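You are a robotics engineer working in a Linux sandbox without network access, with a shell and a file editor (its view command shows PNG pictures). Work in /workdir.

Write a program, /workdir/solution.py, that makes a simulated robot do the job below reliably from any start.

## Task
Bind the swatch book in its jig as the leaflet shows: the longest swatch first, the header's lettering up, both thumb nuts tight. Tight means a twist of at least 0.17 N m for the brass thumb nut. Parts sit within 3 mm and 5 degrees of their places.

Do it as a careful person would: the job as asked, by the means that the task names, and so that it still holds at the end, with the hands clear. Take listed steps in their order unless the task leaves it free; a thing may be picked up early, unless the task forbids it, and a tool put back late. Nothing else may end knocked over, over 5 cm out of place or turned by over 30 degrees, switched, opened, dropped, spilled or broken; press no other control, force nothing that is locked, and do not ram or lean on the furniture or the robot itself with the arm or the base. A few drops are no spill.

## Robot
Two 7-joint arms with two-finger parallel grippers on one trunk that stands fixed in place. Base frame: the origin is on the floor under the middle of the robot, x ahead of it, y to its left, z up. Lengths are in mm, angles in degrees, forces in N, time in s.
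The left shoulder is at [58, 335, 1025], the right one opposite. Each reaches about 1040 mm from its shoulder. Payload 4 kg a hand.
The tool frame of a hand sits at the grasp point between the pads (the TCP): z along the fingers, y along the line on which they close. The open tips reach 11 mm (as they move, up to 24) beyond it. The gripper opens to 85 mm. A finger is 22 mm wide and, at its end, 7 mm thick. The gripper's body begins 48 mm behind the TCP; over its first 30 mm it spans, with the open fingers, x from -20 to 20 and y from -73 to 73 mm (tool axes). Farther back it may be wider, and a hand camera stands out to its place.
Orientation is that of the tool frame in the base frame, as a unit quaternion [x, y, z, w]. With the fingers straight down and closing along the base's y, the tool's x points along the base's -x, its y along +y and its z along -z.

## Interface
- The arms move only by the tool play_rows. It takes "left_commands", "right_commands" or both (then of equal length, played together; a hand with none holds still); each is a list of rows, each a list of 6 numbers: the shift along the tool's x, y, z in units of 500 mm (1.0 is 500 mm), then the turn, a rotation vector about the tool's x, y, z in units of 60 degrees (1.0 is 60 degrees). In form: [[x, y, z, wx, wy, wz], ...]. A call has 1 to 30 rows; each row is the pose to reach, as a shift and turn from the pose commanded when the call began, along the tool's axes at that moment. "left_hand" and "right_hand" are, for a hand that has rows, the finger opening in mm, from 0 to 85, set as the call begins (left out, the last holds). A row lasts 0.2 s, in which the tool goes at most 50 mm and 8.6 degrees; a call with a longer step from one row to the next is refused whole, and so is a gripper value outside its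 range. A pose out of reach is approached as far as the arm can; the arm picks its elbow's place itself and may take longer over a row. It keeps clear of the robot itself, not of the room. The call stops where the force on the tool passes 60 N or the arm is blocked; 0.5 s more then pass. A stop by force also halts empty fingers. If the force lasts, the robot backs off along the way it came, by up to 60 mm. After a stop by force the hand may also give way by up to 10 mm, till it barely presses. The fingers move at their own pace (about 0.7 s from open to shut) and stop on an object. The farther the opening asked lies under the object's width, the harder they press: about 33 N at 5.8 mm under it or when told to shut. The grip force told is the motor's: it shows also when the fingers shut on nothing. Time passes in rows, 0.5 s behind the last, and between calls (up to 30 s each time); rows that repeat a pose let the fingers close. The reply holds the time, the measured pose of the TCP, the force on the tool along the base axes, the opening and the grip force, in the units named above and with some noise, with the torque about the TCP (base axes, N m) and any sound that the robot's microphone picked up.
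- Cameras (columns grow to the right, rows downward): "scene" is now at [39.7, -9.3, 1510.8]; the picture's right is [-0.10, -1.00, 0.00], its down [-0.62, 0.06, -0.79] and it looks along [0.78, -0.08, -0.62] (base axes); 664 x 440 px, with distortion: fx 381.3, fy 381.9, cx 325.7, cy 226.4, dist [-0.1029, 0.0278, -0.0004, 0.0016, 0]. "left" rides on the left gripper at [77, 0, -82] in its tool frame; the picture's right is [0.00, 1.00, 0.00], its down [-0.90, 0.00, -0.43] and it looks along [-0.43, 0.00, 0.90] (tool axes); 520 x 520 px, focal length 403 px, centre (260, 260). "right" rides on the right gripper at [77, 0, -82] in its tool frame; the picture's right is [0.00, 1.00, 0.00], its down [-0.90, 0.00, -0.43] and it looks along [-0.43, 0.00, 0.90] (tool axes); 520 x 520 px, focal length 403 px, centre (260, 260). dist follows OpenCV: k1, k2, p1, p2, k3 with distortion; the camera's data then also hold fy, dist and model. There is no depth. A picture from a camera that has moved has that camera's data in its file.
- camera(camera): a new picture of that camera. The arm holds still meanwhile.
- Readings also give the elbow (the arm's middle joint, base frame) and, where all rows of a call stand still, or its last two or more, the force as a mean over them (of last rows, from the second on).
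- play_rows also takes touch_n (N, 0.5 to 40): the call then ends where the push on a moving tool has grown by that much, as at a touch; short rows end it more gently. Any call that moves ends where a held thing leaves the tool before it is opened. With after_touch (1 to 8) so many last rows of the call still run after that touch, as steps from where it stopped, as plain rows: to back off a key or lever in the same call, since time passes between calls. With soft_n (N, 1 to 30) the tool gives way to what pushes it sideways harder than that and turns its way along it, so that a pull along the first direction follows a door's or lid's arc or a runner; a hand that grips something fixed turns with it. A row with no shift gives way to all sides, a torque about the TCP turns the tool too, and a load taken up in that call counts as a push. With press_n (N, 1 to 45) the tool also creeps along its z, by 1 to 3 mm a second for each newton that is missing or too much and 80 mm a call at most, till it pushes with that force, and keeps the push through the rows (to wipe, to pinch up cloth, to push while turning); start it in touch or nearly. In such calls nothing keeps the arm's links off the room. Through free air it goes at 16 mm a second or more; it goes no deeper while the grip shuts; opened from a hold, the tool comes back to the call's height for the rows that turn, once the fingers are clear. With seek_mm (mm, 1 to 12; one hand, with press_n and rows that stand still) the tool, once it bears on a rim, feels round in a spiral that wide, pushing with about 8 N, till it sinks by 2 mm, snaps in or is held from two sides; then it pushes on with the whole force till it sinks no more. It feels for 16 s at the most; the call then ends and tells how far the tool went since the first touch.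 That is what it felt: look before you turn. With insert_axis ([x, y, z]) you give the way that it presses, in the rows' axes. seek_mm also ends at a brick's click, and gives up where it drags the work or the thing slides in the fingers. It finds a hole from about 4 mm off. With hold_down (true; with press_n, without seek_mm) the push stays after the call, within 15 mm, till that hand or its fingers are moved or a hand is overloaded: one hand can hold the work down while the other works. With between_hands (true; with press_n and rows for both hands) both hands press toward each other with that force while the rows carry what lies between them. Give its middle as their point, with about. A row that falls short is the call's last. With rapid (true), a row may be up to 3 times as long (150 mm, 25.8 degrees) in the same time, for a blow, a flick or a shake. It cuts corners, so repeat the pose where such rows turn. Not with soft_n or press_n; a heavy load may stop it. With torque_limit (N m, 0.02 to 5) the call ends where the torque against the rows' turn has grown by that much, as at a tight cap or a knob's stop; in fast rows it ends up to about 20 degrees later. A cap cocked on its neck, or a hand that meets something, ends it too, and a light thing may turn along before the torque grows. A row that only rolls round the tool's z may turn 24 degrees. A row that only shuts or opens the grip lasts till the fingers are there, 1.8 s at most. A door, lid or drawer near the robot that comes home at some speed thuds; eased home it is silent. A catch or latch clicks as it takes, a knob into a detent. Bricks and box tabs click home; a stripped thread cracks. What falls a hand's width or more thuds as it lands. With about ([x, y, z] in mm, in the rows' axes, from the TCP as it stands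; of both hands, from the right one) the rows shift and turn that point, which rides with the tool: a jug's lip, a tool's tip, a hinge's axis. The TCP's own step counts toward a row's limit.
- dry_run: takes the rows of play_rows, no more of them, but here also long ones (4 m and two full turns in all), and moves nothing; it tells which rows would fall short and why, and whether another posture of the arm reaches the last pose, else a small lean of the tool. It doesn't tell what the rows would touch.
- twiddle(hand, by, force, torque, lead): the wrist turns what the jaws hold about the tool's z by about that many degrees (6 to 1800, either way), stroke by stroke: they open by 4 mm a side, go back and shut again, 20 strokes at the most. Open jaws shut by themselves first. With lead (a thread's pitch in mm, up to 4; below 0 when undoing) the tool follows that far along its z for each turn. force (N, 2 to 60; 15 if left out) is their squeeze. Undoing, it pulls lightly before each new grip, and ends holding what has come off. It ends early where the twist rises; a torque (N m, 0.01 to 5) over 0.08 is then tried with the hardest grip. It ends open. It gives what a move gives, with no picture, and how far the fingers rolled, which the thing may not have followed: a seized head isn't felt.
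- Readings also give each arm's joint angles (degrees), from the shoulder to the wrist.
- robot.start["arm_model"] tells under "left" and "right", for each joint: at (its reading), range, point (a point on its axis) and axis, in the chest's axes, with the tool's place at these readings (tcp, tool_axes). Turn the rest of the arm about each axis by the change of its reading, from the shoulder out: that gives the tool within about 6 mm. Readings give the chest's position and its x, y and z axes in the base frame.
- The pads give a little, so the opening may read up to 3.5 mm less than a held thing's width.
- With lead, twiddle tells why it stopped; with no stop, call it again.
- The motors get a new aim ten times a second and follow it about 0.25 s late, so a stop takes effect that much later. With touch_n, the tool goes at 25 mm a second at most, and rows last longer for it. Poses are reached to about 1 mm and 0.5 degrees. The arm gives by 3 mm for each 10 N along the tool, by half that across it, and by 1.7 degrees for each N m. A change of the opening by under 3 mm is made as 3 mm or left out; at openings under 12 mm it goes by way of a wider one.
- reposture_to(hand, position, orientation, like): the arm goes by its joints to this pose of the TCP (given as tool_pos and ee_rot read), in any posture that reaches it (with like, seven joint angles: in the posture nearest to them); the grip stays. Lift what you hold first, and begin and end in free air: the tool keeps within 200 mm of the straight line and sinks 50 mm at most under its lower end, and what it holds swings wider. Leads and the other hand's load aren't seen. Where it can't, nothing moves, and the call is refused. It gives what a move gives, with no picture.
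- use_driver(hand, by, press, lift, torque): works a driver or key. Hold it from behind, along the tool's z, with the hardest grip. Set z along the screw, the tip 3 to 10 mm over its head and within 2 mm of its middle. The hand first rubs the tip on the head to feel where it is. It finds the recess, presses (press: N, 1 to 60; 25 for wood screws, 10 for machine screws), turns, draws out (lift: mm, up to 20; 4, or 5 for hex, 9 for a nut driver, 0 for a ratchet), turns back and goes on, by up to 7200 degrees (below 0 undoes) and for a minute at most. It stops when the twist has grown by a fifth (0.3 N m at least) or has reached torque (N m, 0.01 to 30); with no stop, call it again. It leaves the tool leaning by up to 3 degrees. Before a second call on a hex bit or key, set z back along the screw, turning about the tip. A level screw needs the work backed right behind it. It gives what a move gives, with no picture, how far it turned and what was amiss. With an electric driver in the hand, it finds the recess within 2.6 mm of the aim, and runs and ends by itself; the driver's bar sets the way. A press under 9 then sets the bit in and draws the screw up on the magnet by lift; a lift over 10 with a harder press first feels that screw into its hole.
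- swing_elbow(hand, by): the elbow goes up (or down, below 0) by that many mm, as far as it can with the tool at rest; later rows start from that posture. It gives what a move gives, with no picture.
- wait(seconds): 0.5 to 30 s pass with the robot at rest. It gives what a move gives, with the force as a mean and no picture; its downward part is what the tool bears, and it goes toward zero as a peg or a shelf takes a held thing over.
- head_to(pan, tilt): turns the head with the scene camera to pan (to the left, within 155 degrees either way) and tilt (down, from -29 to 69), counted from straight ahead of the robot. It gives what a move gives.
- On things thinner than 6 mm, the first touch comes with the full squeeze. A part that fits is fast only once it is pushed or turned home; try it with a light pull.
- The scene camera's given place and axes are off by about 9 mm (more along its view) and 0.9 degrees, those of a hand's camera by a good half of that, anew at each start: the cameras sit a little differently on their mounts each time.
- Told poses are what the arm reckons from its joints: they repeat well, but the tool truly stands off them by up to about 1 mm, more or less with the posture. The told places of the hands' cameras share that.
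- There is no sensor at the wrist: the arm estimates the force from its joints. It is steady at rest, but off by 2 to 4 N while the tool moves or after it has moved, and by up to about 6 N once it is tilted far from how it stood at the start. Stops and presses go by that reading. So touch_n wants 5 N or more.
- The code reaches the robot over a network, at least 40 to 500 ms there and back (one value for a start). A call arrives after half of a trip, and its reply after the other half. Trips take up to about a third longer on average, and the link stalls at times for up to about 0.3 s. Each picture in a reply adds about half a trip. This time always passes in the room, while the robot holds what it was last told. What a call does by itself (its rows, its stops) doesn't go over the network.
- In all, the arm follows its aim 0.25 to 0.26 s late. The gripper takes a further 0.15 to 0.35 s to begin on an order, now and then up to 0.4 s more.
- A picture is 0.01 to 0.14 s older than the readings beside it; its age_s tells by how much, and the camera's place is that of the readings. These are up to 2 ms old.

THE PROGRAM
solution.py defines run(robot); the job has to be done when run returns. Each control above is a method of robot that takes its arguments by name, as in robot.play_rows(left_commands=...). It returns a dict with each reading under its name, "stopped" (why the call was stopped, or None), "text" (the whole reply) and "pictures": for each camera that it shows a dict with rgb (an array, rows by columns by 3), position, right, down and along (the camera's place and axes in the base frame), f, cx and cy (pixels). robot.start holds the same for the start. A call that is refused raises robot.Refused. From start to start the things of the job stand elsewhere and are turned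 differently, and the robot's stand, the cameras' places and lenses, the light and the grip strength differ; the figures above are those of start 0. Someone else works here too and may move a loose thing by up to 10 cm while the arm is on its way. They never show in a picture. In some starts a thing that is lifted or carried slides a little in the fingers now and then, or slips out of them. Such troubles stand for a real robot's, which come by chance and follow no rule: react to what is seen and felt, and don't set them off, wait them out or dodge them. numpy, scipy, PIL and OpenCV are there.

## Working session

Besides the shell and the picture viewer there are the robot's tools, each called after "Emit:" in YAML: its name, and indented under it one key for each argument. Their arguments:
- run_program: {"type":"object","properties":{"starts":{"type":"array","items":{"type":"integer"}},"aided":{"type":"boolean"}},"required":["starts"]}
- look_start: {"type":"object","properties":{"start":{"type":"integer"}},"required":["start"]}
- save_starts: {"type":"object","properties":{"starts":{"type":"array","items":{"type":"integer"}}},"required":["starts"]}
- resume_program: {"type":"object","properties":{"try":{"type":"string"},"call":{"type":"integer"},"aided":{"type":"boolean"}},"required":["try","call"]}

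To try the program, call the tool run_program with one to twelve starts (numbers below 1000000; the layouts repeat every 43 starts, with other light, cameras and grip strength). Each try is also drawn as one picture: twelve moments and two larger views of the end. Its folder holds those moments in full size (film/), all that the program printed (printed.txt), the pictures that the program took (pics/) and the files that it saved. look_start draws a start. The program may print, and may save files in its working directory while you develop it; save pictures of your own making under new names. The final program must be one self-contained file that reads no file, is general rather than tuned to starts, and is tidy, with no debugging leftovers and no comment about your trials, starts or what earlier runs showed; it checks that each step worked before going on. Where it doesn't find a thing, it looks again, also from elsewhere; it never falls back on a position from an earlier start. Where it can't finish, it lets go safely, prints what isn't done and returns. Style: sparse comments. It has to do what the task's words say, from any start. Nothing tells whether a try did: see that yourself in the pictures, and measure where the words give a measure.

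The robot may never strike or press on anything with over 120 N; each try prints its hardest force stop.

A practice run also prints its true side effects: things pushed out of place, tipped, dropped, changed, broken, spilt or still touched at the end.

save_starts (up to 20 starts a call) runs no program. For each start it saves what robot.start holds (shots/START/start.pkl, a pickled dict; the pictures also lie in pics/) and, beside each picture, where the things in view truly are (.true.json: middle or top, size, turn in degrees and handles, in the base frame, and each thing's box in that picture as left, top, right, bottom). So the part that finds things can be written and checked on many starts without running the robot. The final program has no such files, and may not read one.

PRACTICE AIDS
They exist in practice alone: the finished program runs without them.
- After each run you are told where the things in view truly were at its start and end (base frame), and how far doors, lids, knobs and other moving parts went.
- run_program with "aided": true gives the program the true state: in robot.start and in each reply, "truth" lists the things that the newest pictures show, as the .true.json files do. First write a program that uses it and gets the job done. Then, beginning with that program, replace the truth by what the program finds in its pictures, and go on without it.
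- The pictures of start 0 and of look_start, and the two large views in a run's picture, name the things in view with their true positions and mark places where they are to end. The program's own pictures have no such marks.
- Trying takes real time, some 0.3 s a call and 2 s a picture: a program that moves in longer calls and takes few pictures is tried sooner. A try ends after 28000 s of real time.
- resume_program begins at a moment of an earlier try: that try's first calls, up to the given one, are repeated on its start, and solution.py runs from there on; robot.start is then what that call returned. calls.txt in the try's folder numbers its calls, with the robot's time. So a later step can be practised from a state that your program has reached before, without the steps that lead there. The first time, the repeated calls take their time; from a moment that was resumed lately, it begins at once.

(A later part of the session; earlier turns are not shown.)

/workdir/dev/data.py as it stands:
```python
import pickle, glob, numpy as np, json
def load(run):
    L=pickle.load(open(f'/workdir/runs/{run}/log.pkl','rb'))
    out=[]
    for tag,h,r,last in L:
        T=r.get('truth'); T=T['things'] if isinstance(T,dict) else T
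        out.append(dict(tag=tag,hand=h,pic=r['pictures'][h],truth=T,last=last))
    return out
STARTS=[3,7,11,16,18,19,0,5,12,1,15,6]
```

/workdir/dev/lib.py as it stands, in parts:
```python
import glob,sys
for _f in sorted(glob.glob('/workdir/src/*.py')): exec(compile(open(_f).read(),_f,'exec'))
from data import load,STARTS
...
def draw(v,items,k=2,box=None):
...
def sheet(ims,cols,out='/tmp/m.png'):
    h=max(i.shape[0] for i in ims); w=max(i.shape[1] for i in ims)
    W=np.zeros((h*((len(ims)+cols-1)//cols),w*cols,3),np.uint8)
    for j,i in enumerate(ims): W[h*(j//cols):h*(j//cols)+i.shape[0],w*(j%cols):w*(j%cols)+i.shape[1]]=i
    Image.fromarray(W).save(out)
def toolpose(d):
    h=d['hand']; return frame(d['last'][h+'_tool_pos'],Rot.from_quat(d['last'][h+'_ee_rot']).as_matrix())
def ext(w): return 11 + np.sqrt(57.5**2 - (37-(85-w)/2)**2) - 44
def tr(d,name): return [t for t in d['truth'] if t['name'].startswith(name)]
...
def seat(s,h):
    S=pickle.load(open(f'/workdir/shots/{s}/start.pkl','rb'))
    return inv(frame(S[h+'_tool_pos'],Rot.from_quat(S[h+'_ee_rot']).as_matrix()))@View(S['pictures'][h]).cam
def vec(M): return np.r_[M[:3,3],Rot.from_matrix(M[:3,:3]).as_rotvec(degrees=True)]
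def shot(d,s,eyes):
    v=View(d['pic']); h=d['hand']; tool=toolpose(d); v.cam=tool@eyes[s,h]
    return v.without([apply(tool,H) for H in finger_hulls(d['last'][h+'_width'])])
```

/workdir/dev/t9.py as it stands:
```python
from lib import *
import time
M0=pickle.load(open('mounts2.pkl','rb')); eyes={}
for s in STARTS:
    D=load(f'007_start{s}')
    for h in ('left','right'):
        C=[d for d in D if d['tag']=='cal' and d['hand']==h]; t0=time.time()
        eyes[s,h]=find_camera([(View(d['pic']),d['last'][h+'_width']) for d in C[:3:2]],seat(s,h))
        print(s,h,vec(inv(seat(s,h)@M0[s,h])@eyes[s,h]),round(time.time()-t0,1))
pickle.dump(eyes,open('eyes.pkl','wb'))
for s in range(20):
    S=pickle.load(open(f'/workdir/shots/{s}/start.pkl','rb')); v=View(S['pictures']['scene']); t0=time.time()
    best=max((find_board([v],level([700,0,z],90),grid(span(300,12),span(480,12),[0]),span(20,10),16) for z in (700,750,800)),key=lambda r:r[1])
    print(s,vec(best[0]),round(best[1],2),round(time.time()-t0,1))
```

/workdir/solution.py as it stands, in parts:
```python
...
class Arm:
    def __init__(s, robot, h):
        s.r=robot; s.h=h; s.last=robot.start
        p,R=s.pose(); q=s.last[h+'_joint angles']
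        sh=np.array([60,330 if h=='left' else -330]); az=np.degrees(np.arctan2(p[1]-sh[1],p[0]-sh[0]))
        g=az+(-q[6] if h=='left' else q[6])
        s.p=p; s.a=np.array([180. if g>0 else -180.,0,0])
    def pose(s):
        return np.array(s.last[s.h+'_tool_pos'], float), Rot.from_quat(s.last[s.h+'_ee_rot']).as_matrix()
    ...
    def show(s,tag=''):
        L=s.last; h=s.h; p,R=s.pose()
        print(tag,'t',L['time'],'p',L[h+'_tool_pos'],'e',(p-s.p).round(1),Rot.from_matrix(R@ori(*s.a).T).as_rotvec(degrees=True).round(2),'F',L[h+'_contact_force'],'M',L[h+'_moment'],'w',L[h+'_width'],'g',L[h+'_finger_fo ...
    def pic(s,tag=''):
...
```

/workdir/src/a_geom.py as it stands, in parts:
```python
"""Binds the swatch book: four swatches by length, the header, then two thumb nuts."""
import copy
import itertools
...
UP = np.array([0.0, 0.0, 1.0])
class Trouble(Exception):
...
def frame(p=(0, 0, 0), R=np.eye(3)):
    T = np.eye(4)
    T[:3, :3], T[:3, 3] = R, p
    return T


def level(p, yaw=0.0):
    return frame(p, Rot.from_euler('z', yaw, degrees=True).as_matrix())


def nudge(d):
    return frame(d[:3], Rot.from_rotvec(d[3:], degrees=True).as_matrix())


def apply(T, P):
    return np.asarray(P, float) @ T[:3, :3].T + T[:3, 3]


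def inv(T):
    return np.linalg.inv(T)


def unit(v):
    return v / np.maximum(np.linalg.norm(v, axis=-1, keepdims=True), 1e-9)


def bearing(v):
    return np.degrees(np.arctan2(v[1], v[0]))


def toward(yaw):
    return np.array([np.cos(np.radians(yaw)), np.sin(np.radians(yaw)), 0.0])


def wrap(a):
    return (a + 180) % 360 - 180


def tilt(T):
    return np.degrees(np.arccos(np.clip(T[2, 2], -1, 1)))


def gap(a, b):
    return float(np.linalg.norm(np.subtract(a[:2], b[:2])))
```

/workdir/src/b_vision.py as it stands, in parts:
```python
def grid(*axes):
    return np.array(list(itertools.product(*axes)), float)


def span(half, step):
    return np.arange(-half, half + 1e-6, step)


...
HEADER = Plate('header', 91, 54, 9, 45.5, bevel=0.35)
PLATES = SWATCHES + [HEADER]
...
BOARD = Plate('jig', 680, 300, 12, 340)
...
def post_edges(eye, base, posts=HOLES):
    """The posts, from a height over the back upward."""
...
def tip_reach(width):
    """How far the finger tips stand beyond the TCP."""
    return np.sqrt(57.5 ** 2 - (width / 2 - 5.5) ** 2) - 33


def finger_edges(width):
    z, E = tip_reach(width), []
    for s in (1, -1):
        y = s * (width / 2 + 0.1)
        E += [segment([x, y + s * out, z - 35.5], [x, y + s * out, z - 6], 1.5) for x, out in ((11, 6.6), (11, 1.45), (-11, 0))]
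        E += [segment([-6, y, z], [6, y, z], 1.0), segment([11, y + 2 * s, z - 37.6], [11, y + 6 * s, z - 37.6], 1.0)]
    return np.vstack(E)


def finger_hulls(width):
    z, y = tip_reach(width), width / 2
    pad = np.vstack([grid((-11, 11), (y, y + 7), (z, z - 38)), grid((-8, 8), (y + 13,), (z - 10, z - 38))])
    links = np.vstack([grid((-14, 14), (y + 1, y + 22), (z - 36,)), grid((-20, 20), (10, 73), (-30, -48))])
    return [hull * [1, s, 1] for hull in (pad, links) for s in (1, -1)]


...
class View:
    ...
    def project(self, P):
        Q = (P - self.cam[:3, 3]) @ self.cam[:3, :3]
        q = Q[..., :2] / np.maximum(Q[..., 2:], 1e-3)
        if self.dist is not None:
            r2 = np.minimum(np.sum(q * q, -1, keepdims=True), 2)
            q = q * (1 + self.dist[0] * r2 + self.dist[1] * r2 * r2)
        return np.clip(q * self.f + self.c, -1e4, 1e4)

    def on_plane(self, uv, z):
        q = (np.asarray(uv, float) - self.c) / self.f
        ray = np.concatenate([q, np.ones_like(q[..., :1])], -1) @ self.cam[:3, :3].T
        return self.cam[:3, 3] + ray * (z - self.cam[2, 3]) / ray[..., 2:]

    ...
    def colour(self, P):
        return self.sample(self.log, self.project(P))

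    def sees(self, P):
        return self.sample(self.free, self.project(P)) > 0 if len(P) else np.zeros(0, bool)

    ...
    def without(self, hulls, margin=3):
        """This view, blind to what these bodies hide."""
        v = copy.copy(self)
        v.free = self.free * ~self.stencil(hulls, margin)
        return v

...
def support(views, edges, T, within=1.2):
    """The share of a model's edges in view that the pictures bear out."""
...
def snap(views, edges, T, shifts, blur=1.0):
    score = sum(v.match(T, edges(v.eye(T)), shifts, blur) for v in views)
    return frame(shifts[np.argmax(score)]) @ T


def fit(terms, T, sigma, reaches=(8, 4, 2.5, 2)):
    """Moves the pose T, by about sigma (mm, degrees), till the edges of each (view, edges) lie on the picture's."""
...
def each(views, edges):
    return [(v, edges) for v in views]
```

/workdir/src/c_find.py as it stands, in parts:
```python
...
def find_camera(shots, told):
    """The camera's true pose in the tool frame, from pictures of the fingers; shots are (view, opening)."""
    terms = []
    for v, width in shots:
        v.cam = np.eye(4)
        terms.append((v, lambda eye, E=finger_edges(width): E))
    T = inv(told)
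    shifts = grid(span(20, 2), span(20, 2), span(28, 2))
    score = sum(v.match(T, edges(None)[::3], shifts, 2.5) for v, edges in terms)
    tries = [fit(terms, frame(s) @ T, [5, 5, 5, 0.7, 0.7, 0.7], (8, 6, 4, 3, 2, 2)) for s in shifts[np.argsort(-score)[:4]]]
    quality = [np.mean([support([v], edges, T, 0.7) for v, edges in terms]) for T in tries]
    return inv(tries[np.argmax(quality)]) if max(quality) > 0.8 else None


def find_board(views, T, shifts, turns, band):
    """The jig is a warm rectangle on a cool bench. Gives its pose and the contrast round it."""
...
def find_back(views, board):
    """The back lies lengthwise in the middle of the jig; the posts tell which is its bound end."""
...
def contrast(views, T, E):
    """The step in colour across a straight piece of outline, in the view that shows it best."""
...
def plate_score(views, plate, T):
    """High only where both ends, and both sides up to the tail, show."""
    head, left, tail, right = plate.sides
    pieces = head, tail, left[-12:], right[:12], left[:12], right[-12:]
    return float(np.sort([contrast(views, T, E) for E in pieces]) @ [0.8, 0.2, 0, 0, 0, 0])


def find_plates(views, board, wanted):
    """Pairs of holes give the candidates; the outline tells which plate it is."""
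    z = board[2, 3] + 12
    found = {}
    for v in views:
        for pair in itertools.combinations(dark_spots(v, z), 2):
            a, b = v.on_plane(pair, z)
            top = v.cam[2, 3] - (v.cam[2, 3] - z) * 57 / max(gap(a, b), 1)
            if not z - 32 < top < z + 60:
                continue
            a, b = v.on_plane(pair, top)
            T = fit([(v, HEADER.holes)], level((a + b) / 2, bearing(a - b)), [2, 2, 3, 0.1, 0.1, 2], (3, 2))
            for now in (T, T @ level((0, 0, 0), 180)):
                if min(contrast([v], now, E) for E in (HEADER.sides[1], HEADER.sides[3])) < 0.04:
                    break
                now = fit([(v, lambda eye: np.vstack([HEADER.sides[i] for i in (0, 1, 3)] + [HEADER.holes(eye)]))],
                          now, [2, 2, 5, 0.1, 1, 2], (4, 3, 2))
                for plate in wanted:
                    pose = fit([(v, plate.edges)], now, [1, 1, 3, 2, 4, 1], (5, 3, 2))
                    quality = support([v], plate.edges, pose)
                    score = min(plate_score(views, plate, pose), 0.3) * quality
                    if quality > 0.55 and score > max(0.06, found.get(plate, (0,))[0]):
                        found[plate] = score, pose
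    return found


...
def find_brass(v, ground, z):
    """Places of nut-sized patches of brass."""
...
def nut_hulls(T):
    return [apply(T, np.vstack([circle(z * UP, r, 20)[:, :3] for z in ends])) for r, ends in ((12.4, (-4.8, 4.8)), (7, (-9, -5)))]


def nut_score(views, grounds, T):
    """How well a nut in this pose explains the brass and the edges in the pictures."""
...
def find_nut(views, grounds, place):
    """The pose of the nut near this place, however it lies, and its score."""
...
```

```bash
cd /workdir; sed -i 's|y = s \* (width / 2 + 0.1)|y = s * width * 0.502|' src/b_vision.py; sed -i 's/support(\[v\], edges, T, 0.7)/support([v], edges, T, 0.9)/' src/c_find.py; cd dev; python t9.py | head -24 | awk '{print}' | tail -4; cat > t11.py <<'E'
from lib import *
import time
eyes=pickle.load(open('eyes.pkl','rb'))
ims=[]
for s in STARTS:
    D=load(f'007_start{s}'); t0=time.time()
    J=np.array(tr(D[1],'binding')[0]['centre'])*[1,1,0]
    V=[shot(d,s,eyes) for d in D if d['tag']=='survey']
    v=View(D[0]['pic'])
    B,q=max((find_board([v],level([700,0,z],90),grid(span(300,12),span(480,12),[0]),span(20,10),16) for z in (700,750,800)),key=lambda r:r[1])
    B,q=find_board(V,B,grid(span(48,8),span(48,8),span(60,15)),span(6,3),8)
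    B,q=find_board(V,B,grid(span(9,3),span(9,3),span(12,4)),span(1.5,1.5),3)
    B=fit(each(V,BOARD.outline),B,[5,5,8,.01,.01,2],(10,6,4,2.5,2))
    K=find_back(V,B); t1=time.time()
    print(s,'board',vec(inv(level(J+[0,0,752],90))@B),round(support(V,BOARD.outline,B,2),2),'back',vec(inv(level(J+[30,77.5,760],90))@K) if K is not None else None,round(t1-t0,1))
    F=find_plates(V,B,PLATES)
    want=[level(J+[67,275,766]),level(J+[49.5,-185,766]),level(J+[32,185,766]),level(J+[14.5,-275,766]),level(J+[-80,50,769],90)]
    for p,W in zip(PLATES,want):
        if p not in F: print('   MISSING',p.name); continue
        e=vec(inv(W)@F[p][1])
        if p is HEADER and abs(e[5])>90: e=vec(inv(W)@F[p][1]@level((0,0,0),180))
        if abs(e).max()>1.5 or F[p][0]<.15: print('   ',p.name,round(F[p][0],2),e)
    G=[]
    for v in V:
        P=apply(B,grid(span(330,10),span(140,10),[0])); g=np.median(v.colour(P)[v.sees(P)],0); G+=[(p-J).round().tolist() for p in find_brass(v,g,760)]
    N={tuple(np.array(t['centre'])-J) for d in D for t in tr(d,'brass')}
    print('    brass',[g[:2] for g in G],'true',[[float(a) for a in n[:2]] for n in N],round(time.time()-t1,1))
E
python t11.py
```

```text
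15 left [ 0.1  -0.03  0.08 -0.05 -0.06 -0.  ] 0.3
15 right [ 0.03  0.01  0.06 -0.01 -0.03 -0.  ] 0.2
6 left [ 0.03  0.04 -0.25  0.06 -0.02 -0.  ] 0.2
6 right [ 0.01  0.02 -0.24  0.03 -0.01  0.  ] 0.2
3 board [-0.26 -0.98 -0.62 -0.   -0.   -0.13] 1.0 back [ 0.12 -1.14 -0.64 -0.   -0.    0.26] 3.1
    header 0.29 [-235.84 -129.05   -0.76   -0.35   -0.14  -89.87]
    brass [[-32.0, -75.0], [-33.0, -76.0]] true [[-161.0, -47.0], [-33.0, -76.0]] 1.7
7 board [-0.38 -0.23 -0.94 -0.    0.    0.13] 0.99 back [ 0.16  0.07 -0.99 -0.    0.    0.11] 2.9
    brass [[-5.0, -337.0], [-154.0, -61.0]] true [[-5.0, -337.0], [-160.0, -58.0]] 2.1
11 board [-0.13 -0.7  -1.2  -0.    0.   -0.01] 1.0 back [-0.5  -0.57 -1.15 -0.    0.    0.26] 2.9
    225 mm swatch 0.28 [ 0.16 -0.35  0.88  1.99  0.59 -0.06]
    header 0.29 [-236.32 -128.93    0.37    0.15    0.5   -89.87]
    brass [[-130.0, 171.0]] true [[-162.0, 57.0], [-134.0, 171.0]] 1.6
16 board [-0.6   0.06 -1.08  0.    0.    0.12] 1.0 back [-0.67  0.23 -1.15  0.    0.    0.14] 3.0
    225 mm swatch 0.3 [-0.97 -0.27  1.22  2.19  1.02 -0.11]
    header 0.3 [-235.2  -128.95   -0.51   -0.14   -0.6    89.55]
    brass [[60.0, -351.0]] true [[62.0, -352.0], [-163.0, -54.0]] 1.6
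18 board [ 0.03  0.62 -1.44  0.    0.   -0.14] 1.0 back [-0.66  0.25 -1.32 -0.    0.   -0.29] 2.9
    155 mm swatch 0.3 [-0.06 -0.82 -0.46  1.52  0.24 -0.03]
    header 0.24 [-235.29 -127.97   -1.31    0.2     0.51   89.84]
    brass [[-51.0, -354.0]] true [[-165.0, -156.0], [-50.0, -355.0]] 1.3
19 board [-0.12 -1.16 -0.71  0.    0.    0.06] 0.99 back [ 0.25 -0.95 -0.6  -0.    0.    0.01] 2.5
    225 mm swatch 0.29 [ 0.24 -0.2   2.77  2.42  1.04  0.  ]
    header 0.29 [-234.66 -130.1    -0.8     0.22   -0.4   -89.91]
    brass [[-42.0, -353.0], [8.0, -335.0]] true [[7.0, -335.0], [-43.0, -353.0]] 1.8
0 board [ 0.44  0.71 -0.72  0.   -0.    0.11] 0.89 back [-1.18  0.97 -0.75 -0.   -0.    0.09] 2.6
    155 mm swatch 0.3 [-1.33 -1.62 -0.27  1.72  0.67 -0.33]
    header 0.24 [-235.21 -128.56   -1.18    0.49    0.17  -89.91]
    brass [[-102.0, -86.0], [-102.0, -93.0]] true [[-101.0, -93.0], [-146.0, -152.0]] 1.0
5 board [ 0.02  0.43 -1.39 -0.    0.    0.02] 1.0 back [-0.26  0.24 -1.39 -0.    0.   -0.02] 2.7
    155 mm swatch 0.3 [-0.7  -0.36 -0.96  1.52  0.07 -0.08]
    header 0.22 [-236.01 -128.28   -0.37    0.36   -0.04   89.99]
    brass [[-111.0, 199.0], [-111.0, 192.0], [-97.0, -303.0]] true [[-110.0, 198.0], [-96.0, -303.0]] 2.0
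12 board [ 0.11  0.19 -1.04 -0.   -0.   -0.04] 1.0 back [ 1.02 -0.09 -0.91 -0.    0.   -0.  ] 3.4
    225 mm swatch 0.3 [-0.25 -0.    1.25  2.48  1.44 -0.07]
    120 mm swatch 0.28 [-0.    0.49  0.04 -1.04  1.52  0.11]
    header 0.22 [-235.63 -128.01    0.05    0.11    0.19  -89.84]
    brass [[-123.0, -222.0], [-124.0, -25.0]] true [[-128.0, -26.0], [-128.0, -222.0]] 1.8
1 board [ 0.24  0.77 -1.23 -0.    0.    0.18] 0.86 back [ 1.2   0.09 -1.2  -0.    0.    0.28] 3.4
    225 mm swatch 0.3 [-1.56 -0.5  -2.06  1.11  0.47 -0.23]
    155 mm swatch 0.3 [-1.97 -0.65 -2.51  1.86  0.59 -0.36]
    header 0.29 [-234.19 -129.07   -1.26    0.24   -0.47   89.96]
    brass [[-116.0, 201.0], [95.0, -253.0], [94.0, -254.0]] true [[-115.0, 201.0], [94.0, -253.0]] 1.8
15 board [-0.43 -0.74 -0.1  -0.    0.    0.11] 0.99 back [ 0.56 -0.11 -0.08 -0.    0.    0.2 ] 3.2
    225 mm swatch 0.3 [ 0.07 -0.13  1.69  2.7   0.92 -0.05]
    190 mm swatch 0.3 [ 0.96 -0.56  1.55 -1.15 -0.35 -0.01]
    header 0.26 [-234.45 -129.98   -0.05    0.34   -1.24   89.65]
    brass [[-106.0, 117.0], [-139.0, 9.0], [-112.0, 123.0], [-139.0, 7.0]] true [[-139.0, 11.0], [-111.0, 124.0]] 1.3
6 board [-0.52 -2.01  1.19 -0.    0.    0.13] 0.83 back [-0.91 -0.18  1.24 -0.    0.    0.44] 3.4
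    225 mm swatch 0.3 [-0.08 -0.21  1.69  3.55  0.76 -0.07]
    190 mm swatch 0.3 [ 1.93 -0.39  2.08 -1.02 -0.35  0.15]
    120 mm swatch 0.3 [ 1.95 -0.53  1.8  -0.89 -0.99  0.16]
    header 0.3 [-233.82 -131.21    0.41   -0.21   -0.45  -89.74]
    brass [[-124.0, -208.0], [-102.0, -256.0], [-98.0, -262.0]] true [[-126.0, -208.0], [-103.0, -255.0]] 2.2
```

```bash
cd /workdir; python - <<'E'
s=open('src/c_find.py').read()
s=s.replace("return float(np.sort([contrast(views, T, E) for E in pieces]) @ [0.8, 0.2, 0, 0, 0, 0])","return min(contrast(views, T, E) for E in pieces)")
s=s.replace("score > max(0.06,","score > max(0.035,")
s=s.replace("""                        found[plate] = score, pose
    return found""","""                        found[plate] = score, pose
    return {plate: (score, fit(each(views, plate.edges), T, [2, 2, 3, 3, 3, 1], (5, 3, 2))) for plate, (score, T) in found.items()}""")
open('src/c_find.py','w').write(s)
E
cd dev; python t11.py | grep -v -E "brass|board"; cat > t12.py <<'E'
from lib import *
import time
eyes=pickle.load(open('eyes.pkl','rb'))
ims=[]
for s in STARTS:
    D=load(f'007_start{s}')
    J=np.array(tr(D[1],'binding')[0]['centre'])*[1,1,0]; B=level(J+[0,0,752],90)
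    ground={}
    for d in D:
        if d['tag']=='survey':
            v=shot(d,s,eyes); P=apply(B,grid(span(330,10),span(140,10),[0])); ground[d['hand']]=np.median(v.colour(P)[v.sees(P)],0)
    N=[d for d in D if d['tag']=='nut']
    for i in range(0,len(N),3):
        V=[shot(d,s,eyes) for d in N[i:i+2]]; g=ground[N[i]['hand']]; t0=time.time()
        t=min(tr(N[i],'brass'),key=lambda t:np.linalg.norm(V[0].project(np.array(t['centre']))-260))
        c=np.array(t['centre']); z=761 if t['tilt']==0 else 752
        pl=find_brass(V[0],g,z)
        if not pl: print(s,'no brass'); continue
        p=min(pl,key=lambda p:gap(p,c))
        T,q=find_nut(V,[g,g],p)
        print(s,t['tilt'],'->',round(tilt(T),1),round(bearing(T[:3,2])),apply(T,[0,0,-2])-c,round(q,2),round(time.time()-t0,1))
        if t['tilt'] or q<.6: ims+=[draw(v,[(T,nut_edges,(0,255,0))],3,(v.project(T[:3,3]),50)) for v in V]
sheet(ims,6)
E
python t12.py
```

```text
    header 0.12 [-0.11 -0.81 -0.21  0.95  0.03  0.28]
    header 0.29 [-0.14  0.13  0.    2.23 -1.54 -0.63]
    225 mm swatch 0.28 [ 0.41 -0.35 -0.06  1.62 -0.19 -0.05]
    header 0.11 [-0.34 -0.26 -0.67  0.45  0.02 -0.11]
    120 mm swatch 0.29 [-1.11  0.28  0.35 -1.55  0.29 -0.01]
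    header 0.16 [-0.28  0.26  0.25 -1.51  0.15  0.34]
    225 mm swatch 0.29 [ 0.37 -0.31  2.62  4.58  1.17 -0.07]
    120 mm swatch 0.27 [-0.17  0.41  0.69 -2.59  0.11  0.04]
    header 0.13 [-0.54  0.86  1.44  0.9  -1.19 -0.53]
    120 mm swatch 0.25 [-0.32  0.14  0.51 -2.73  0.09  0.05]
    120 mm swatch 0.28 [-0.07  0.5   0.33 -2.11  1.1   0.06]
    225 mm swatch 0.3 [-1.53 -0.51 -2.1   1.54  0.49 -0.23]
    155 mm swatch 0.3 [-0.88 -0.33 -2.28  0.77  0.36 -0.28]
    225 mm swatch 0.3 [ 0.22 -0.27  1.17  4.78  1.17 -0.1 ]
    225 mm swatch 0.3 [ 0.15 -0.27  1.22  4.22  0.94 -0.1 ]
    190 mm swatch 0.3 [ 2.44  0.19  0.48  0.09 -0.48  0.16]
    120 mm swatch 0.3 [ 2.22 -0.45  0.93 -0.56 -0.63  0.22]
    header 0.07 [ 0.19 -0.65  1.18 -0.73 -1.13 -0.2 ]
3 29 -> 30.0 176 [ 0.41 -0.25  0.59] 0.77 1.6
3 0 -> 3.0 54 [ 0.   -0.15 -0.24] 0.86 1.6
7 0 -> 3.5 84 [ 0.11 -0.61  1.  ] 0.7 1.5
7 48 -> 49.4 179 [ 0.1   0.41 -0.03] 0.7 1.4
11 0 -> 3.4 81 [-0.48 -0.38 -0.18] 0.75 1.4
11 27 -> 29.3 -178 [-0.06  0.69 -1.07] 0.82 1.4
16 25 -> 25.4 -177 [ 0.83 -0.35  0.19] 0.78 1.4
16 27 -> 25.4 -91 [ 0.08 -0.9   0.04] 0.83 1.6
18 90 -> 88.7 -176 [-0.38 -0.08  0.33] 0.6 1.5
18 90 -> 91.2 -91 [-0.52  0.54 -0.12] 0.56 1.1
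19 0 -> 2.7 121 [ 0.35  0.14 -0.65] 0.81 0.9
19 90 -> 90.3 -92 [-0.52  0.21 -2.32] 0.57 1.0
0 0 -> 3.1 -160 [-0.1   0.38 -0.18] 0.83 1.0
0 0 -> 3.2 -172 [-0.12  0.41 -0.57] 0.83 1.0
5 0 -> 2.4 101 [-0.67 -0.   -1.81] 0.86 1.0
5 0 -> 5.2 49 [-0.69 -0.67 -0.45] 0.82 1.0
12 0 -> 3.8 -177 [-0.19  0.44  0.08] 0.8 1.0
12 0 -> 3.6 -169 [-0.18  0.66 -0.62] 0.8 0.9
1 0 -> 2.8 124 [-1.27 -0.26 -1.73] 0.78 1.0
1 0 -> 4.9 -151 [ 0.18  0.29 -0.21] 0.71 1.2
15 0 -> 2.5 69 [-0.22 -0.01 -0.95] 0.85 1.2
15 0 -> 3.5 23 [-0.43 -0.04 -0.51] 0.85 1.2
6 0 -> 2.4 170 [ 1.24 -0.04 -0.24] 0.89 1.0
6 0 -> 2.8 -180 [ 1.24 -0.46 -0.02] 0.89 0.9
```

View /tmp/m.png

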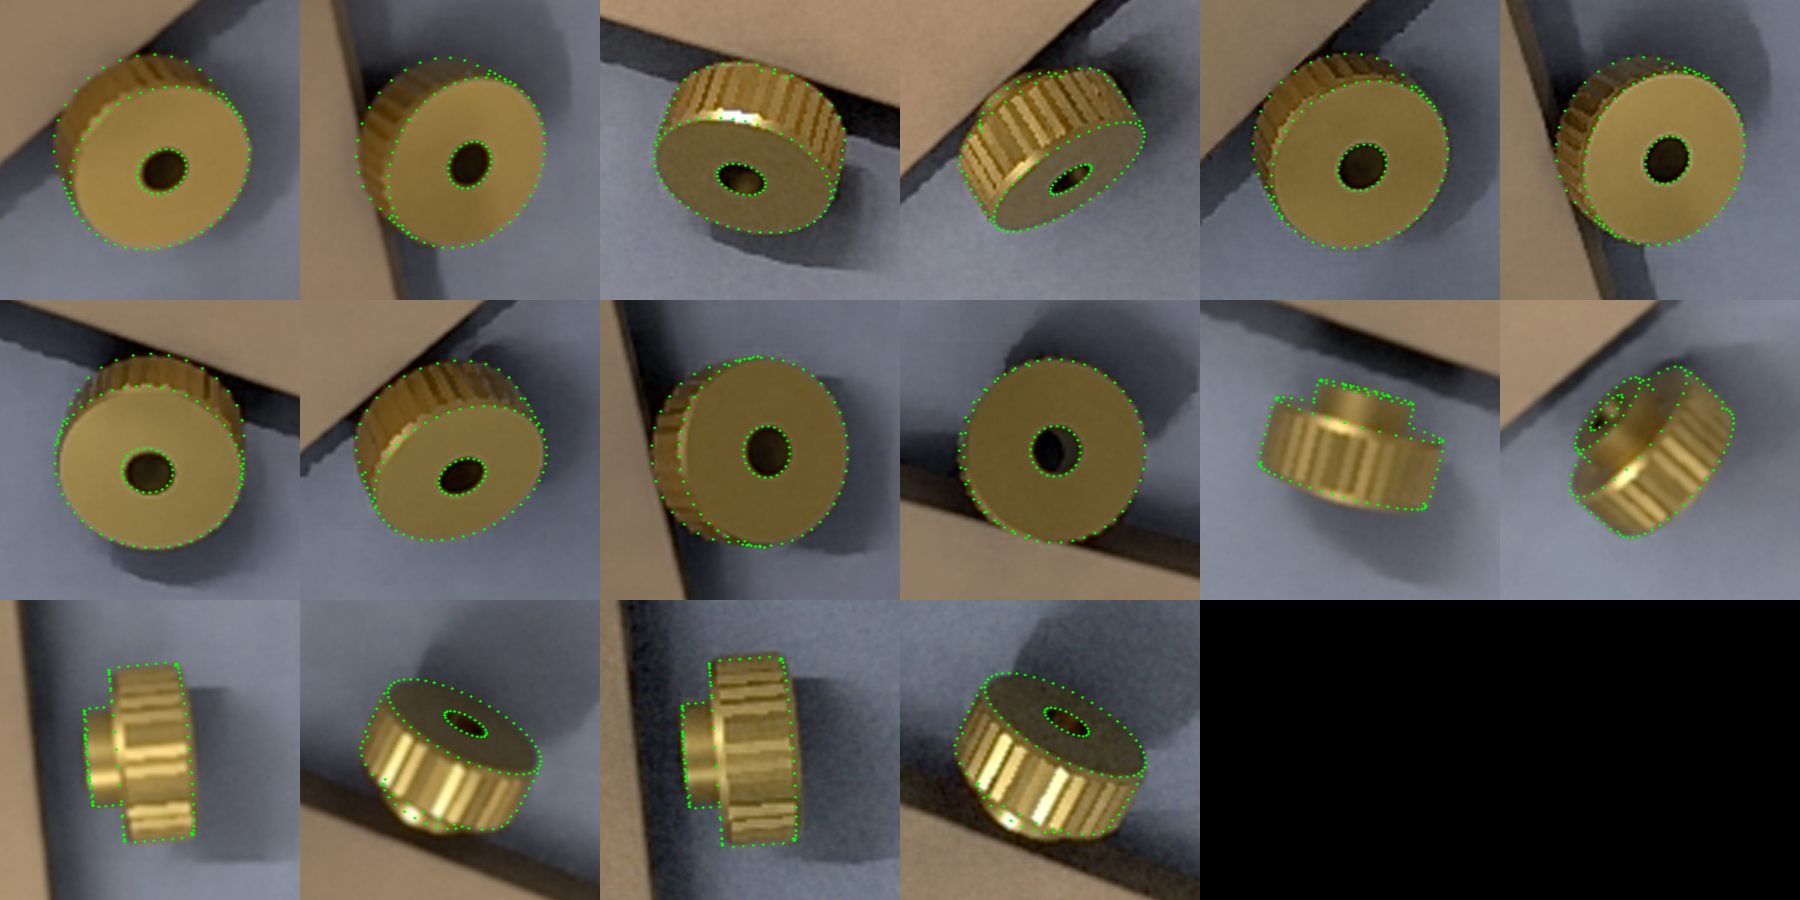

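```bash
cd /workdir; python - <<'E'
s=open('src/c_find.py').read()
s=s.replace("""    return {plate: (score, fit(each(views, plate.edges), T, [2, 2, 3, 3, 3, 1], (5, 3, 2))) for plate, (score, T) in found.items()}""",
"""    return {plate: refit_plate(views, plate, T) for plate, (_, T) in found.items()}""")
s=s.replace('''def find_plates(''','''def refit_plate(views, plate, T):
    """The pose of a plate that is roughly known: lying level, unless a tilt fits clearly better."""
    free = fit(each(views, plate.edges), T, [3, 3, 3, 3, 3, 2], (8, 5, 3, 2, 1.5))
    flat = fit(each(views, plate.edges), levelled(free), [2, 2, 3, 0.02, 0.02, 1], (5, 3, 2, 1.5))
    return free if support(views, plate.edges, free) > support(views, plate.edges, flat) + 0.12 else flat


def find_plates(''')
open('src/c_find.py','w').write(s)
s=open('src/a_geom.py').read()
s=s.replace('''def gap(''','''def levelled(T):
    return level(T[:3, 3], bearing(T[:3, 0]))


def raised(T, by):
    return frame(by * UP) @ T


def gap(''')
open('src/a_geom.py','w').write(s)
E
cat > src/d_arm.py <<'E'

# ---------------------------------------------------------------- the arms

WRIST, REACH = 309.5, 728.0


def attitude(heading, pitch=0.0, roll=0.0):
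    """The camera's side faces the heading; with a pitch above 0 the fingers point that way too."""
    return Rot.from_euler('ZXY', [heading, 180 + roll, pitch], degrees=True).as_matrix()


def angles(R, near):
    heading, roll, pitch = Rot.from_matrix(R * [1, -1, -1]).as_euler('ZXY', degrees=True)
    return np.array([near + wrap(heading - near), -pitch, roll])


def pinch(point, heading, pitch, width, depth):
    """The tool's pose with this point between the pads and their lowest corners so much deeper."""
    lean = np.radians(abs(pitch))
    inset = depth / (np.sin(lean) + np.cos(lean))
    R = attitude(heading, pitch)
    across = (inset - 11) * np.clip(pitch / 10, -1, 1)
    deep = (depth - (11 - abs(across)) * np.sin(lean)) / np.cos(lean)
    return frame(point - R @ [across, 0, tip_reach(width) - deep], R)


@functools.lru_cache(maxsize=None)
def hand_points(width):
    z, y = tip_reach(width), width / 2
    half = np.vstack([grid(span(11, 5.5), (y, y + 7), z - np.array([0, 5, 10, 18, 28, 38])),
                      grid((-8, 8), (y + 13,), (z - 12, z - 25)), grid((-14, 14), (y + 22,), (z - 38,)),
                      grid((-20, 20), (50, 73), (-35, -48, -78)), grid((-20, 0, 20), (0, 12, 25), (-48,)),
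                      grid((-45, 45), (0, 30), (-90, -140, -200)), grid((60, 97), (0, 25), (-65, -100))])
    return np.vstack([half, half * [1, -1, 1]])


def distance(P, T, half, corner=0.0):
    """From points to a box with rounded upright corners."""
    q = abs((P - T[:3, 3]) @ T[:3, :3]) - half
    side = q[:, :2] + corner
    d = np.stack([np.linalg.norm(np.maximum(side, 0), axis=1) + np.minimum(side.max(1), 0) - corner, q[:, 2]], 1)
    return np.min(np.linalg.norm(np.maximum(d, 0), axis=1) + np.minimum(d.max(1), 0))


class Arm:
    def __init__(self, robot, side):
        self.robot, self.side, self.last = robot, side, robot.start
        self.sign = 1 if side == 'left' else -1
        self.shoulder = np.array(robot.start['chest position']) + [60, 330 * self.sign, 0]
        self.park = frame([370, 580 * self.sign, 1020], attitude(0, 15))
        self.eye = inv(self.tool) @ View(robot.start['pictures'][side]).cam
        self.held = None
        self.floor = 900.0
        self.ground = None
        self.resync()

    def read(self, name):
        return self.last[f'{self.side}_{name}']

    @property
    def tool(self):
        return frame(self.read('tool_pos'), Rot.from_quat(self.read('ee_rot')).as_matrix())

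    @property
    def aim(self):
        return frame(self.state[:3], attitude(*self.state[3:]))

    def azimuth(self, p):
        return bearing(p - self.shoulder)

    def state_of(self, T):
        return np.r_[T[:3, 3], angles(T[:3, :3], self.azimuth(T[:3, 3]))]

    def resync(self):
        """Takes the measured pose for the commanded one; the last joint tells how far the hand is wound."""
        T = self.tool
        wound = self.azimuth(T[:3, 3]) - self.sign * self.read('joint angles')[6]
        self.state = np.r_[T[:3, 3], angles(T[:3, :3], wound)]

    def stretch(self, T):
        return np.linalg.norm(T[:3, 3] - WRIST * T[:3, 2] - self.shoulder)

    def reaches(self, T, lift=60.0):
        wrist = T[:3, 3] - WRIST * T[:3, 2]
        wound = wrap(bearing(T[:3, 0] - T[:3, 2] * T[2, 0] / min(T[2, 2], -0.1)) - self.azimuth(wrist))
        return (max(self.stretch(T), self.stretch(raised(T, lift))) < REACH and abs(wound) < 150
                and gap(wrist, self.shoulder) > 200 and wrist[0] > 230)

    def line(self, a, b, step=45.0, turn=8.0):
        n = max(1, int(np.ceil(max(np.linalg.norm(b[:3] - a[:3]) / step, np.linalg.norm(b[3:] - a[3:]) / turn))))
        return [a + (b - a) * k / n for k in range(1, n + 1)]

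    def within_reach(self, state):
        out = state[:3] - WRIST * attitude(*state[3:])[:, 2] - self.shoulder
        over = np.hypot(*out[:2]) - np.sqrt(max((REACH + 2) ** 2 - out[2] ** 2, 0))
        return state - np.r_[unit(out[:2]) * max(over, 0), 0, 0, 0, 0]

    def rows(self, states):
        back = inv(self.aim)
        steps = [back @ frame(s[:3], attitude(*s[3:])) for s in states]
        return {f'{self.side}_commands': [[*T[:3, 3] / 500, *Rot.from_matrix(T[:3, :3]).as_rotvec(degrees=True) / 60]
                                          for T in steps]}

    def play(self, states, opening=None, free=True, **options):
        """Plays the rows; True if they ran to their end. Only a touch that was asked for may end them early."""
        if opening is not None:
            options[f'{self.side}_hand'] = float(opening)
        for i in range(0, len(states), 30):
            part = states[i:i + 30]
            self.last = self.robot.play_rows(**self.rows(part), **options)
            stopped = self.last['stopped'] or ('out of reach' in self.last['text'] and 'a pose was out of reach')
            if stopped:
                note('stop', self.side, [l for l in self.last['text'].split('\n') if 'stop' in l or 'reach' in l])  #D
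                self.resync()
            else:
                self.state = part[-1]
                if free:
                    self.state = (self.state + np.r_[self.tool[:3, 3], angles(self.tool[:3, :3], self.state[3])]) / 2
            if self.held and self.read('width') < self.held - 4.5:
                self.held = None
                raise Trouble('it slipped out of the fingers')
            if stopped and 'touch_n' not in options:
                raise Trouble(stopped)
            if stopped:
                return False
        return True

    def move(self, T, step=45.0, turn=8.0, **options):
        return self.play(self.line(self.state, self.state_of(T), step, turn), **options)

    def route(self, a, b):
        """Up to the safe height, across, and down."""
        stops = [s + np.r_[0, 0, max(self.floor - s[2], 0), 0, 0, 0] for s in (a, b)]
        return [a, *stops, b]

    def travel(self, T, opening=None):
        stops = self.route(self.state, self.state_of(T))
        states = [s for a, b in zip(stops, stops[1:]) if np.linalg.norm(b - a) > 0.01
                  for s in self.line(a, b, 38.0, 7.5) + [b]]
        self.play([self.within_reach(s) for s in states] or [self.state], opening)

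    def could_visit(self, poses):
        states = [self.state]
        for T in poses:
            states += self.route(states[-1], self.state_of(T))[1:]
        dense = [self.within_reach(s) for a, b in zip(states, states[1:]) if np.linalg.norm(b - a) > 0.01
                 for s in self.line(a, b, 300.0, 45.0)]
        try:
            reply = self.robot.dry_run(**self.rows(dense[:30]))
        except self.robot.Refused:
            return True
        note('dry', reply['text'][:400])  #D
        return 'short by' not in reply['text']

    def place_exactly(self, T):
        self.move(T, 15.0, 4.0)
        for _ in range(3):
            self.rest()
            if np.linalg.norm(self.tool[:3, 3] - T[:3, 3]) < 0.3:
                break
            self.move(T)

    def rest(self):
        self.last = self.robot.wait(seconds=0.5)

    def set_fingers(self, opening):
        self.play([self.state], opening, free=False)

    def picture(self):
        v = View(self.robot.camera(camera=self.side)['pictures'][self.side])
        v.cam, v.arm = self.tool @ self.eye, self
        return v.without([apply(self.tool, hull) for hull in finger_hulls(self.read('width'))])

    def calibrate(self):
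        shots = []
        for opening in (25, 85):
            self.set_fingers(opening)
            self.rest()
            shots.append((View(self.robot.camera(camera=self.side)['pictures'][self.side]), self.read('width')))
        eye = find_camera(shots, self.eye)
        if eye is not None:
            self.eye = eye
        return eye is not None

    def viewpoint(self, target, far, heading=None, pitch=25):
        """A pose in reach from which the camera looks at the target, or None."""
        straight = self.azimuth(target)
        heading = straight if heading is None else heading
        ray = unit(self.eye[:3, :3] @ [0, -0.08, 1])
        choices = itertools.product(range(pitch, 61, 5), (0, 0.25, 0.5, 0.75, 1))
        for lean, share in sorted(choices, key=lambda c: c[0] + 30 * c[1]):
            R = attitude(heading + share * wrap(straight - heading), lean)
            back = max(far, (self.floor + (R @ self.eye[:3, 3])[2] - target[2]) / -(R @ ray)[2])
            T = frame(target - R @ (ray * back + self.eye[:3, 3]), R)
            if self.reaches(T, 0):
                return T
        return None

E
sed -i 's/^import copy/import copy\nimport functools/' src/a_geom.py
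cat > src/e_job.py <<'E'

# ---------------------------------------------------------------- the job

PLATE_OPENING, NUT_SIZE, NUT_OPENING = 68, 25, 38
SQUEEZE = 7.0
TWIST = 0.21


class Job:
    def __init__(self, robot):
        self.robot = robot
        self.left, self.right = self.arms = [Arm(robot, 'left'), Arm(robot, 'right')]
        self.calibrated = set()
        self.board = self.book = None
        self.views = []
        self.loose, self.rests, self.nuts = {}, None, []
        self.stack, self.capped = [], []
        self.stale = True

    # ------------------------------------------------------------ looking

    def use(self, arm):
        """Parks the other arm."""
        other = self.left if arm is self.right else self.right
        if gap(other.state, other.park[:3, 3]) > 20:
            other.travel(other.park)
        return arm

    def look(self, target, far, arm=None, **how):
        for arm in [arm] if arm else sorted(self.arms, key=lambda a: gap(a.shoulder, target)):
            T = arm.viewpoint(target, far, **how)
            if T is not None:
                self.use(arm).travel(T, 85)
                if arm not in self.calibrated and arm.calibrate():
                    self.calibrated.add(arm)
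                return [arm.picture()] if arm in self.calibrated else []
        return []

    def sight_board(self):
        for arm in self.arms:
            arm.travel(arm.park)
        shifts = grid(span(300, 12), span(480, 12), [0])
        for head in (None, (0, 45), (25, 45), (-25, 45)):
            if head:
                self.robot.head_to(pan=head[0], tilt=head[1])
            v = View(self.robot.camera(camera='scene')['pictures']['scene'])
            T, score = max((find_board([v], level([700, 0, z], 90), shifts, span(20, 10), 16) for z in range(650, 900, 50)),
                           key=lambda found: found[1])
            if score > 0.6:
                return T
        raise Trouble('the jig is not to be seen')

    def sweep(self, board, places):
        """Pictures from above of these places on the jig, one arm after the other."""
        targets = sorted(apply(board, [[*p, 0] for p in places]), key=lambda t: -round(t[1] / 80))
        return [v for t in targets for v in self.look(t, 310, heading=0)]

    def survey(self, wide=False):
        board = self.sight_board() if self.board is None else self.board
        if self.board is None:
            for arm in self.arms:
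                arm.floor = board[2, 3] + 150
        places = [(along, across) for along in (285, 95, -95, -285) for across in (0, 150)]
        if wide:
            places += [(along, across) for along in (380, 190, 0, -190, -380) for across in (-110, 75, 280)]
            places += [(along, across) for along in (470, -470) for across in (-20, 150)]
        self.views = views = self.sweep(board, places)
        if self.board is None:
            board, _ = find_board(views, board, grid(span(48, 8), span(48, 8), span(60, 15)), span(6, 3), 8)
            board, _ = find_board(views, board, grid(span(9, 3), span(9, 3), span(12, 4)), span(1.5, 1.5), 3)
            board = fit(each(views, BOARD.outline), board, [5, 5, 8, 0.01, 0.01, 2], (10, 6, 4, 2.5, 2))
            self.book = find_back(views, board)
            if support(views, BOARD.outline, board, 3) < 0.5 or self.book is None:
                raise Trouble('the jig with the back in it was not made out')
            self.board = board
        for arm in self.arms:
            arm.floor = board[2, 3] + 100
        P = apply(board, grid(span(330, 10), span(140, 10), [0]))
        for arm in self.arms:
            seen = [v.colour(P)[v.sees(P)] for v in views if v.arm is arm]
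            if seen:
                arm.ground = np.median(np.vstack(seen), 0)
        self.loose = find_plates(views, board, [p for p in PLATES if p not in self.stack])
        if self.rests is None:
            self.rests = [p.box(raised(T, -p.thick)) for p, T in self.loose.items()]
        self.nuts = []
        for v in views:
            for place in self.brass_in(v):
                if all(gap(place, T[:3, 3]) > 18 for T in self.nuts):
                    self.nuts.append(frame(place))
        self.stale = False
        note('survey', vec(board), vec(self.book), {p.length: vec(T) for p, T in self.loose.items()}, [T[:3, 3] for T in self.nuts])  #D

    def brass_in(self, v):
        """Places of loose nuts in this view."""
        hulls = [apply(self.book, grid((-45, 45), (-16, 16), (self.height, POST_HEIGHT + 10)))] if self.capped else []
        hulls += [apply(T, p.rim[:, :3]) for p, T in self.loose.items()]
        places = [v.on_plane(v.project(p), self.ground_under(p) + 10)
                  for p in find_brass(v.without(hulls, 1), v.arm.ground, self.board[2, 3] + 8)]
        return [p for p in places if np.all(abs(apply(inv(self.board), p)[:2]) < [520, 400])]

    def ground_under(self, p):
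        on_board = np.all(abs(apply(inv(self.board), p)[:2]) < [BOARD.length / 2 + 3, BOARD.width / 2 + 3])
        return self.board[2, 3] - (0 if on_board else BOARD.thick)

    def find(self, present):
        """Looks over the bench, and again more widely, till present() holds."""
        if self.stale or not present():
            self.survey()
        if not present():
            self.survey(wide=True)
        if not present():
            raise Trouble('it is not to be seen')

    # ------------------------------------------------------------ room for the hand

    @property
    def height(self):
        return sum(p.thick for p in self.stack)

    def obstacles(self, skip=None):
        boxes = [(self.book @ frame([BACK.head - BACK.length / 2, 0, -4]), np.array([140, 43, 4]))]
        boxes += [(self.book @ frame(c + POST_HEIGHT / 2 * UP), np.array([3, 3, POST_HEIGHT / 2]), 3) for c in HOLES]
        boxes += [p.box(raised(self.book, sum(q.thick for q in self.stack[:i + 1]))) for i, p in enumerate(self.stack)]
        boxes += [(self.book @ frame(HOLES[i] + (self.height + 10) * UP), np.array([12.5, 12.5, 10]), 12.5) for i in self.capped]
        boxes += [p.box(T) for p, T in self.loose.items() if p is not skip]
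        boxes += [(T @ frame(-UP), np.array([14, 14, 9]), 14) for T in self.nuts if T is not skip]
        return boxes

    def room(self, tool, opening, size, boxes):
        """How near the hand comes to things as it shuts; below 0 if it meets the bench or the jig."""
        P = apply(tool, np.vstack([hand_points(opening), hand_points(size)]))
        P = P[P[:, 2] < self.board[2, 3] + 85]
        if not len(P):
            return 50.0
        if P[:, 2].min() < self.board[2, 3] - BOARD.thick - 0.8 or distance(P, *BOARD.box(raised(self.board, -0.8), 10)) < 0:
            return -1.0
        return min(distance(P, *box) for box in boxes)

    def free_spots(self, half):
        """Places on the bench before the jig that the pictures show to be bare so far round."""
        for wide in (False, True):
            if wide:
                self.survey(wide=True)
            spots = []
            for across, along in itertools.product((205, 235, 265), span(240, 40)):
                T = self.board @ frame([along, across + half[1], -BOARD.thick])
                P = apply(T, grid(span(half[0] + 20, 4), span(half[1] + 20, 4), [0]))
                bare, seen = np.ones(len(P), bool), np.zeros(len(P), bool)
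                for v in self.views:
                    d, shown = v.colour(P) - v.arm.ground, v.sees(P)
                    bare &= ~shown | (d[:, 0] - d[:, 2] < -0.3)
                    seen |= shown
                if seen.mean() > 0.95 and bare.mean() > 0.998:
                    spots.append(T)
            if spots:
                return spots
        raise Trouble('there is no bare place to set it down')

    def first_feasible(self, plans, poses):
        for plan in sorted(plans, key=lambda plan: plan[0])[:40:3]:
            if self.use(plan[1]).could_visit(poses(plan)):
                return plan[1:]
        return None

    # ------------------------------------------------------------ taking and leaving

    def take(self, arm, tool, opening, size):
        arm.move(raised(tool, 16), 20.0, opening=opening)
        arm.move(tool, 3.0, touch_n=9)
        if arm.tool[2, 3] - tool[2, 3] > 3:
            raise Trouble('the fingers met something')
        arm.set_fingers(size - SQUEEZE)
        if not size - 3.5 < arm.read('width') < size + 3:
            raise Trouble('the fingers did not get it')
        arm.held = size
        arm.move(raised(arm.aim, 12), 4.0)
        arm.move(raised(arm.aim, max(arm.floor - 15 - arm.state[2], 10)), 20.0)

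    def let_go(self, arm, opening, lift=60):
        arm.held = None
        arm.set_fingers(opening)
        arm.move(raised(arm.aim, 12), 6.0)
        up = arm.state + [0, 0, lift - 12, 0, 0, 0]
        arm.play([arm.within_reach(s) for s in arm.line(arm.state, up, 25.0)])

    def set_down(self, arm, tool, opening):
        arm.travel(raised(tool, 30))
        arm.move(tool, 3.0, touch_n=7)
        self.let_go(arm, opening)

    def recover(self):
        """Leaves whatever is in the fingers on the bench and lifts the hands clear."""
        self.stale = True
        for arm in self.arms:
            arm.rest()
            arm.resync()
            if arm.held:
                arm.move(raised(arm.aim, max(arm.floor - arm.state[2], 1)), 10.0)
                spot = apply(self.board, [arm.sign * 60, 235, 5])
                tool = frame(spot, attitude(70, arm.state[4], arm.state[5]))
                arm.travel(raised(tool, 50))
                arm.move(raised(tool, -15), 3.0, touch_n=7)
            if arm.held or arm.state[2] < arm.floor - 5:
                self.let_go(arm, min(85, arm.read('width') + 12), max(arm.floor - arm.state[2], 20))

E
cat > src/f_plates.py <<'E'
    # ------------------------------------------------------------ swatches and header

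    def plate_plans(self, plate, goals, ways=(0,), limit=125):
        """Grips that reach the plate and a goal, as (cost, arm, grip in the plate's frame, the plate's pose, goal)."""
        boxes = self.obstacles(plate)
        T = self.loose[plate]
        poses = [T, T @ level((0, 0, 0), 180)] if plate is HEADER else [T]
        plans = []
        for T, way, s, pitch in itertools.product(poses, ways, range(25, min(plate.length - 14, limit), 10), range(0, 61, 5)):
            for depth in (plate.thick + 1.5, plate.thick - 0.8):
                grip = pinch(np.array([plate.head - s, 0, 0]), way, pitch, plate.width, depth)
                options = [(arm, G) for arm in self.arms if arm.reaches(T @ grip) for G in goals if arm.reaches(G @ grip)]
                room = self.room(T @ grip, PLATE_OPENING, plate.width, boxes) if options else 0
                if room > 1.5 and (depth < plate.thick or self.room(raised(T @ grip, -2), PLATE_OPENING, plate.width, boxes) > 0):
                    cost = ((s - 65) / 40) ** 2 + ((pitch - 30) / 20) ** 2 + 10 / room
                    plans += [(cost + max(arm.stretch(T @ grip) - 700, 0) / 60 + max(arm.stretch(G @ grip) - 700, 0) / 40,
                               arm, grip, T, G) for arm, G in options]
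                    break
        return plans

    def choose(self, plans):
        return self.first_feasible(plans, lambda plan: [pose @ plan[2] for pose in plan[3:]])

    def seats(self, plate):
        G = raised(self.book, self.height + plate.thick)
        return [G, G @ level((0, 0, 0), 180)] if plate is HEADER else [G]

    def take_plate(self, plate, arm, grip, T):
        self.use(arm).travel(raised(T @ grip, 70), 85)
        v = arm.picture()
        now = refit_plate([v], plate, snap([v], plate.edges, T, grid(span(6, 1), span(6, 1), [0])))
        note('hover', plate.name, vec(inv(T) @ now), support([v], plate.edges, now), v=v, draw=[(now, plate.edges)])  #D
        if support([v], plate.edges, now) < 0.55 or plate_score([v], HEADER, now) < 0 or gap(now[:3, 3], T[:3, 3]) > 8:
            raise Trouble('it is no longer where it was')
        self.take(arm, now @ grip, PLATE_OPENING, plate.width)
        del self.loose[plate]

    def plate_in_hand(self, arm, plate, hold):
        """The plate's pose in the tool frame, given the last known one, and the view that shows it."""
        arm.rest()
        v = arm.picture()
        T = arm.tool @ hold
        tries = [fit([(v, plate.edges)], T, [3, 1, 2, 0.5, 2, 2], (12, 8, 5, 3, 2, 1.5))]
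        if support([v], plate.edges, tries[0]) < 0.8:
            pivot = frame(apply(arm.tool, [0, 0, 14]), T[:3, :3])
            for swing in span(24, 4):
                start = pivot @ nudge([0, 0, 0, 0, swing, 0]) @ inv(pivot) @ T
                start = snap([v], plate.edges, start, grid(span(16, 2), [0], span(8, 2)) @ start[:3, :3].T, 1.5)
                tries.append(fit([(v, plate.edges)], start, [3, 1, 3, 1, 4, 2], (8, 5, 3, 2, 1.5)))
        T = max(tries, key=lambda T: support([v], plate.edges, T) + support([v], plate.holes, T))
        note('hand', plate.name, vec(inv(arm.tool @ hold) @ T), support([v], plate.edges, T), support([v], plate.holes, T), v=v, draw=[(T, plate.edges)])  #D
        if support([v], plate.edges, T) < 0.5:
            raise Trouble('it is not made out in the fingers')
        return inv(arm.tool) @ T, v

    def find_posts(self, v, posts=HOLES):
        """Updates the book's pose, which has a little play in the jig."""
        def edges(eye):
            return post_edges(eye, self.height, posts)

        T = snap([v], edges, self.book, grid(span(4, 0.5), span(4, 0.5), [0]))
        T = fit([(v, edges)], T, [2, 2, 0.7, 0.01, 0.01, 1 if len(posts) > 1 else 0.01], (5, 3, 2, 1.5))
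        quality = min(support([v], lambda eye: post_edges(eye, self.height, [c]), T) for c in posts)
        note('posts', vec(inv(self.book) @ T), quality, v=v, draw=[(T, edges)])  #D
        if quality > 0.45:
            self.book = T
        return quality > 0.45

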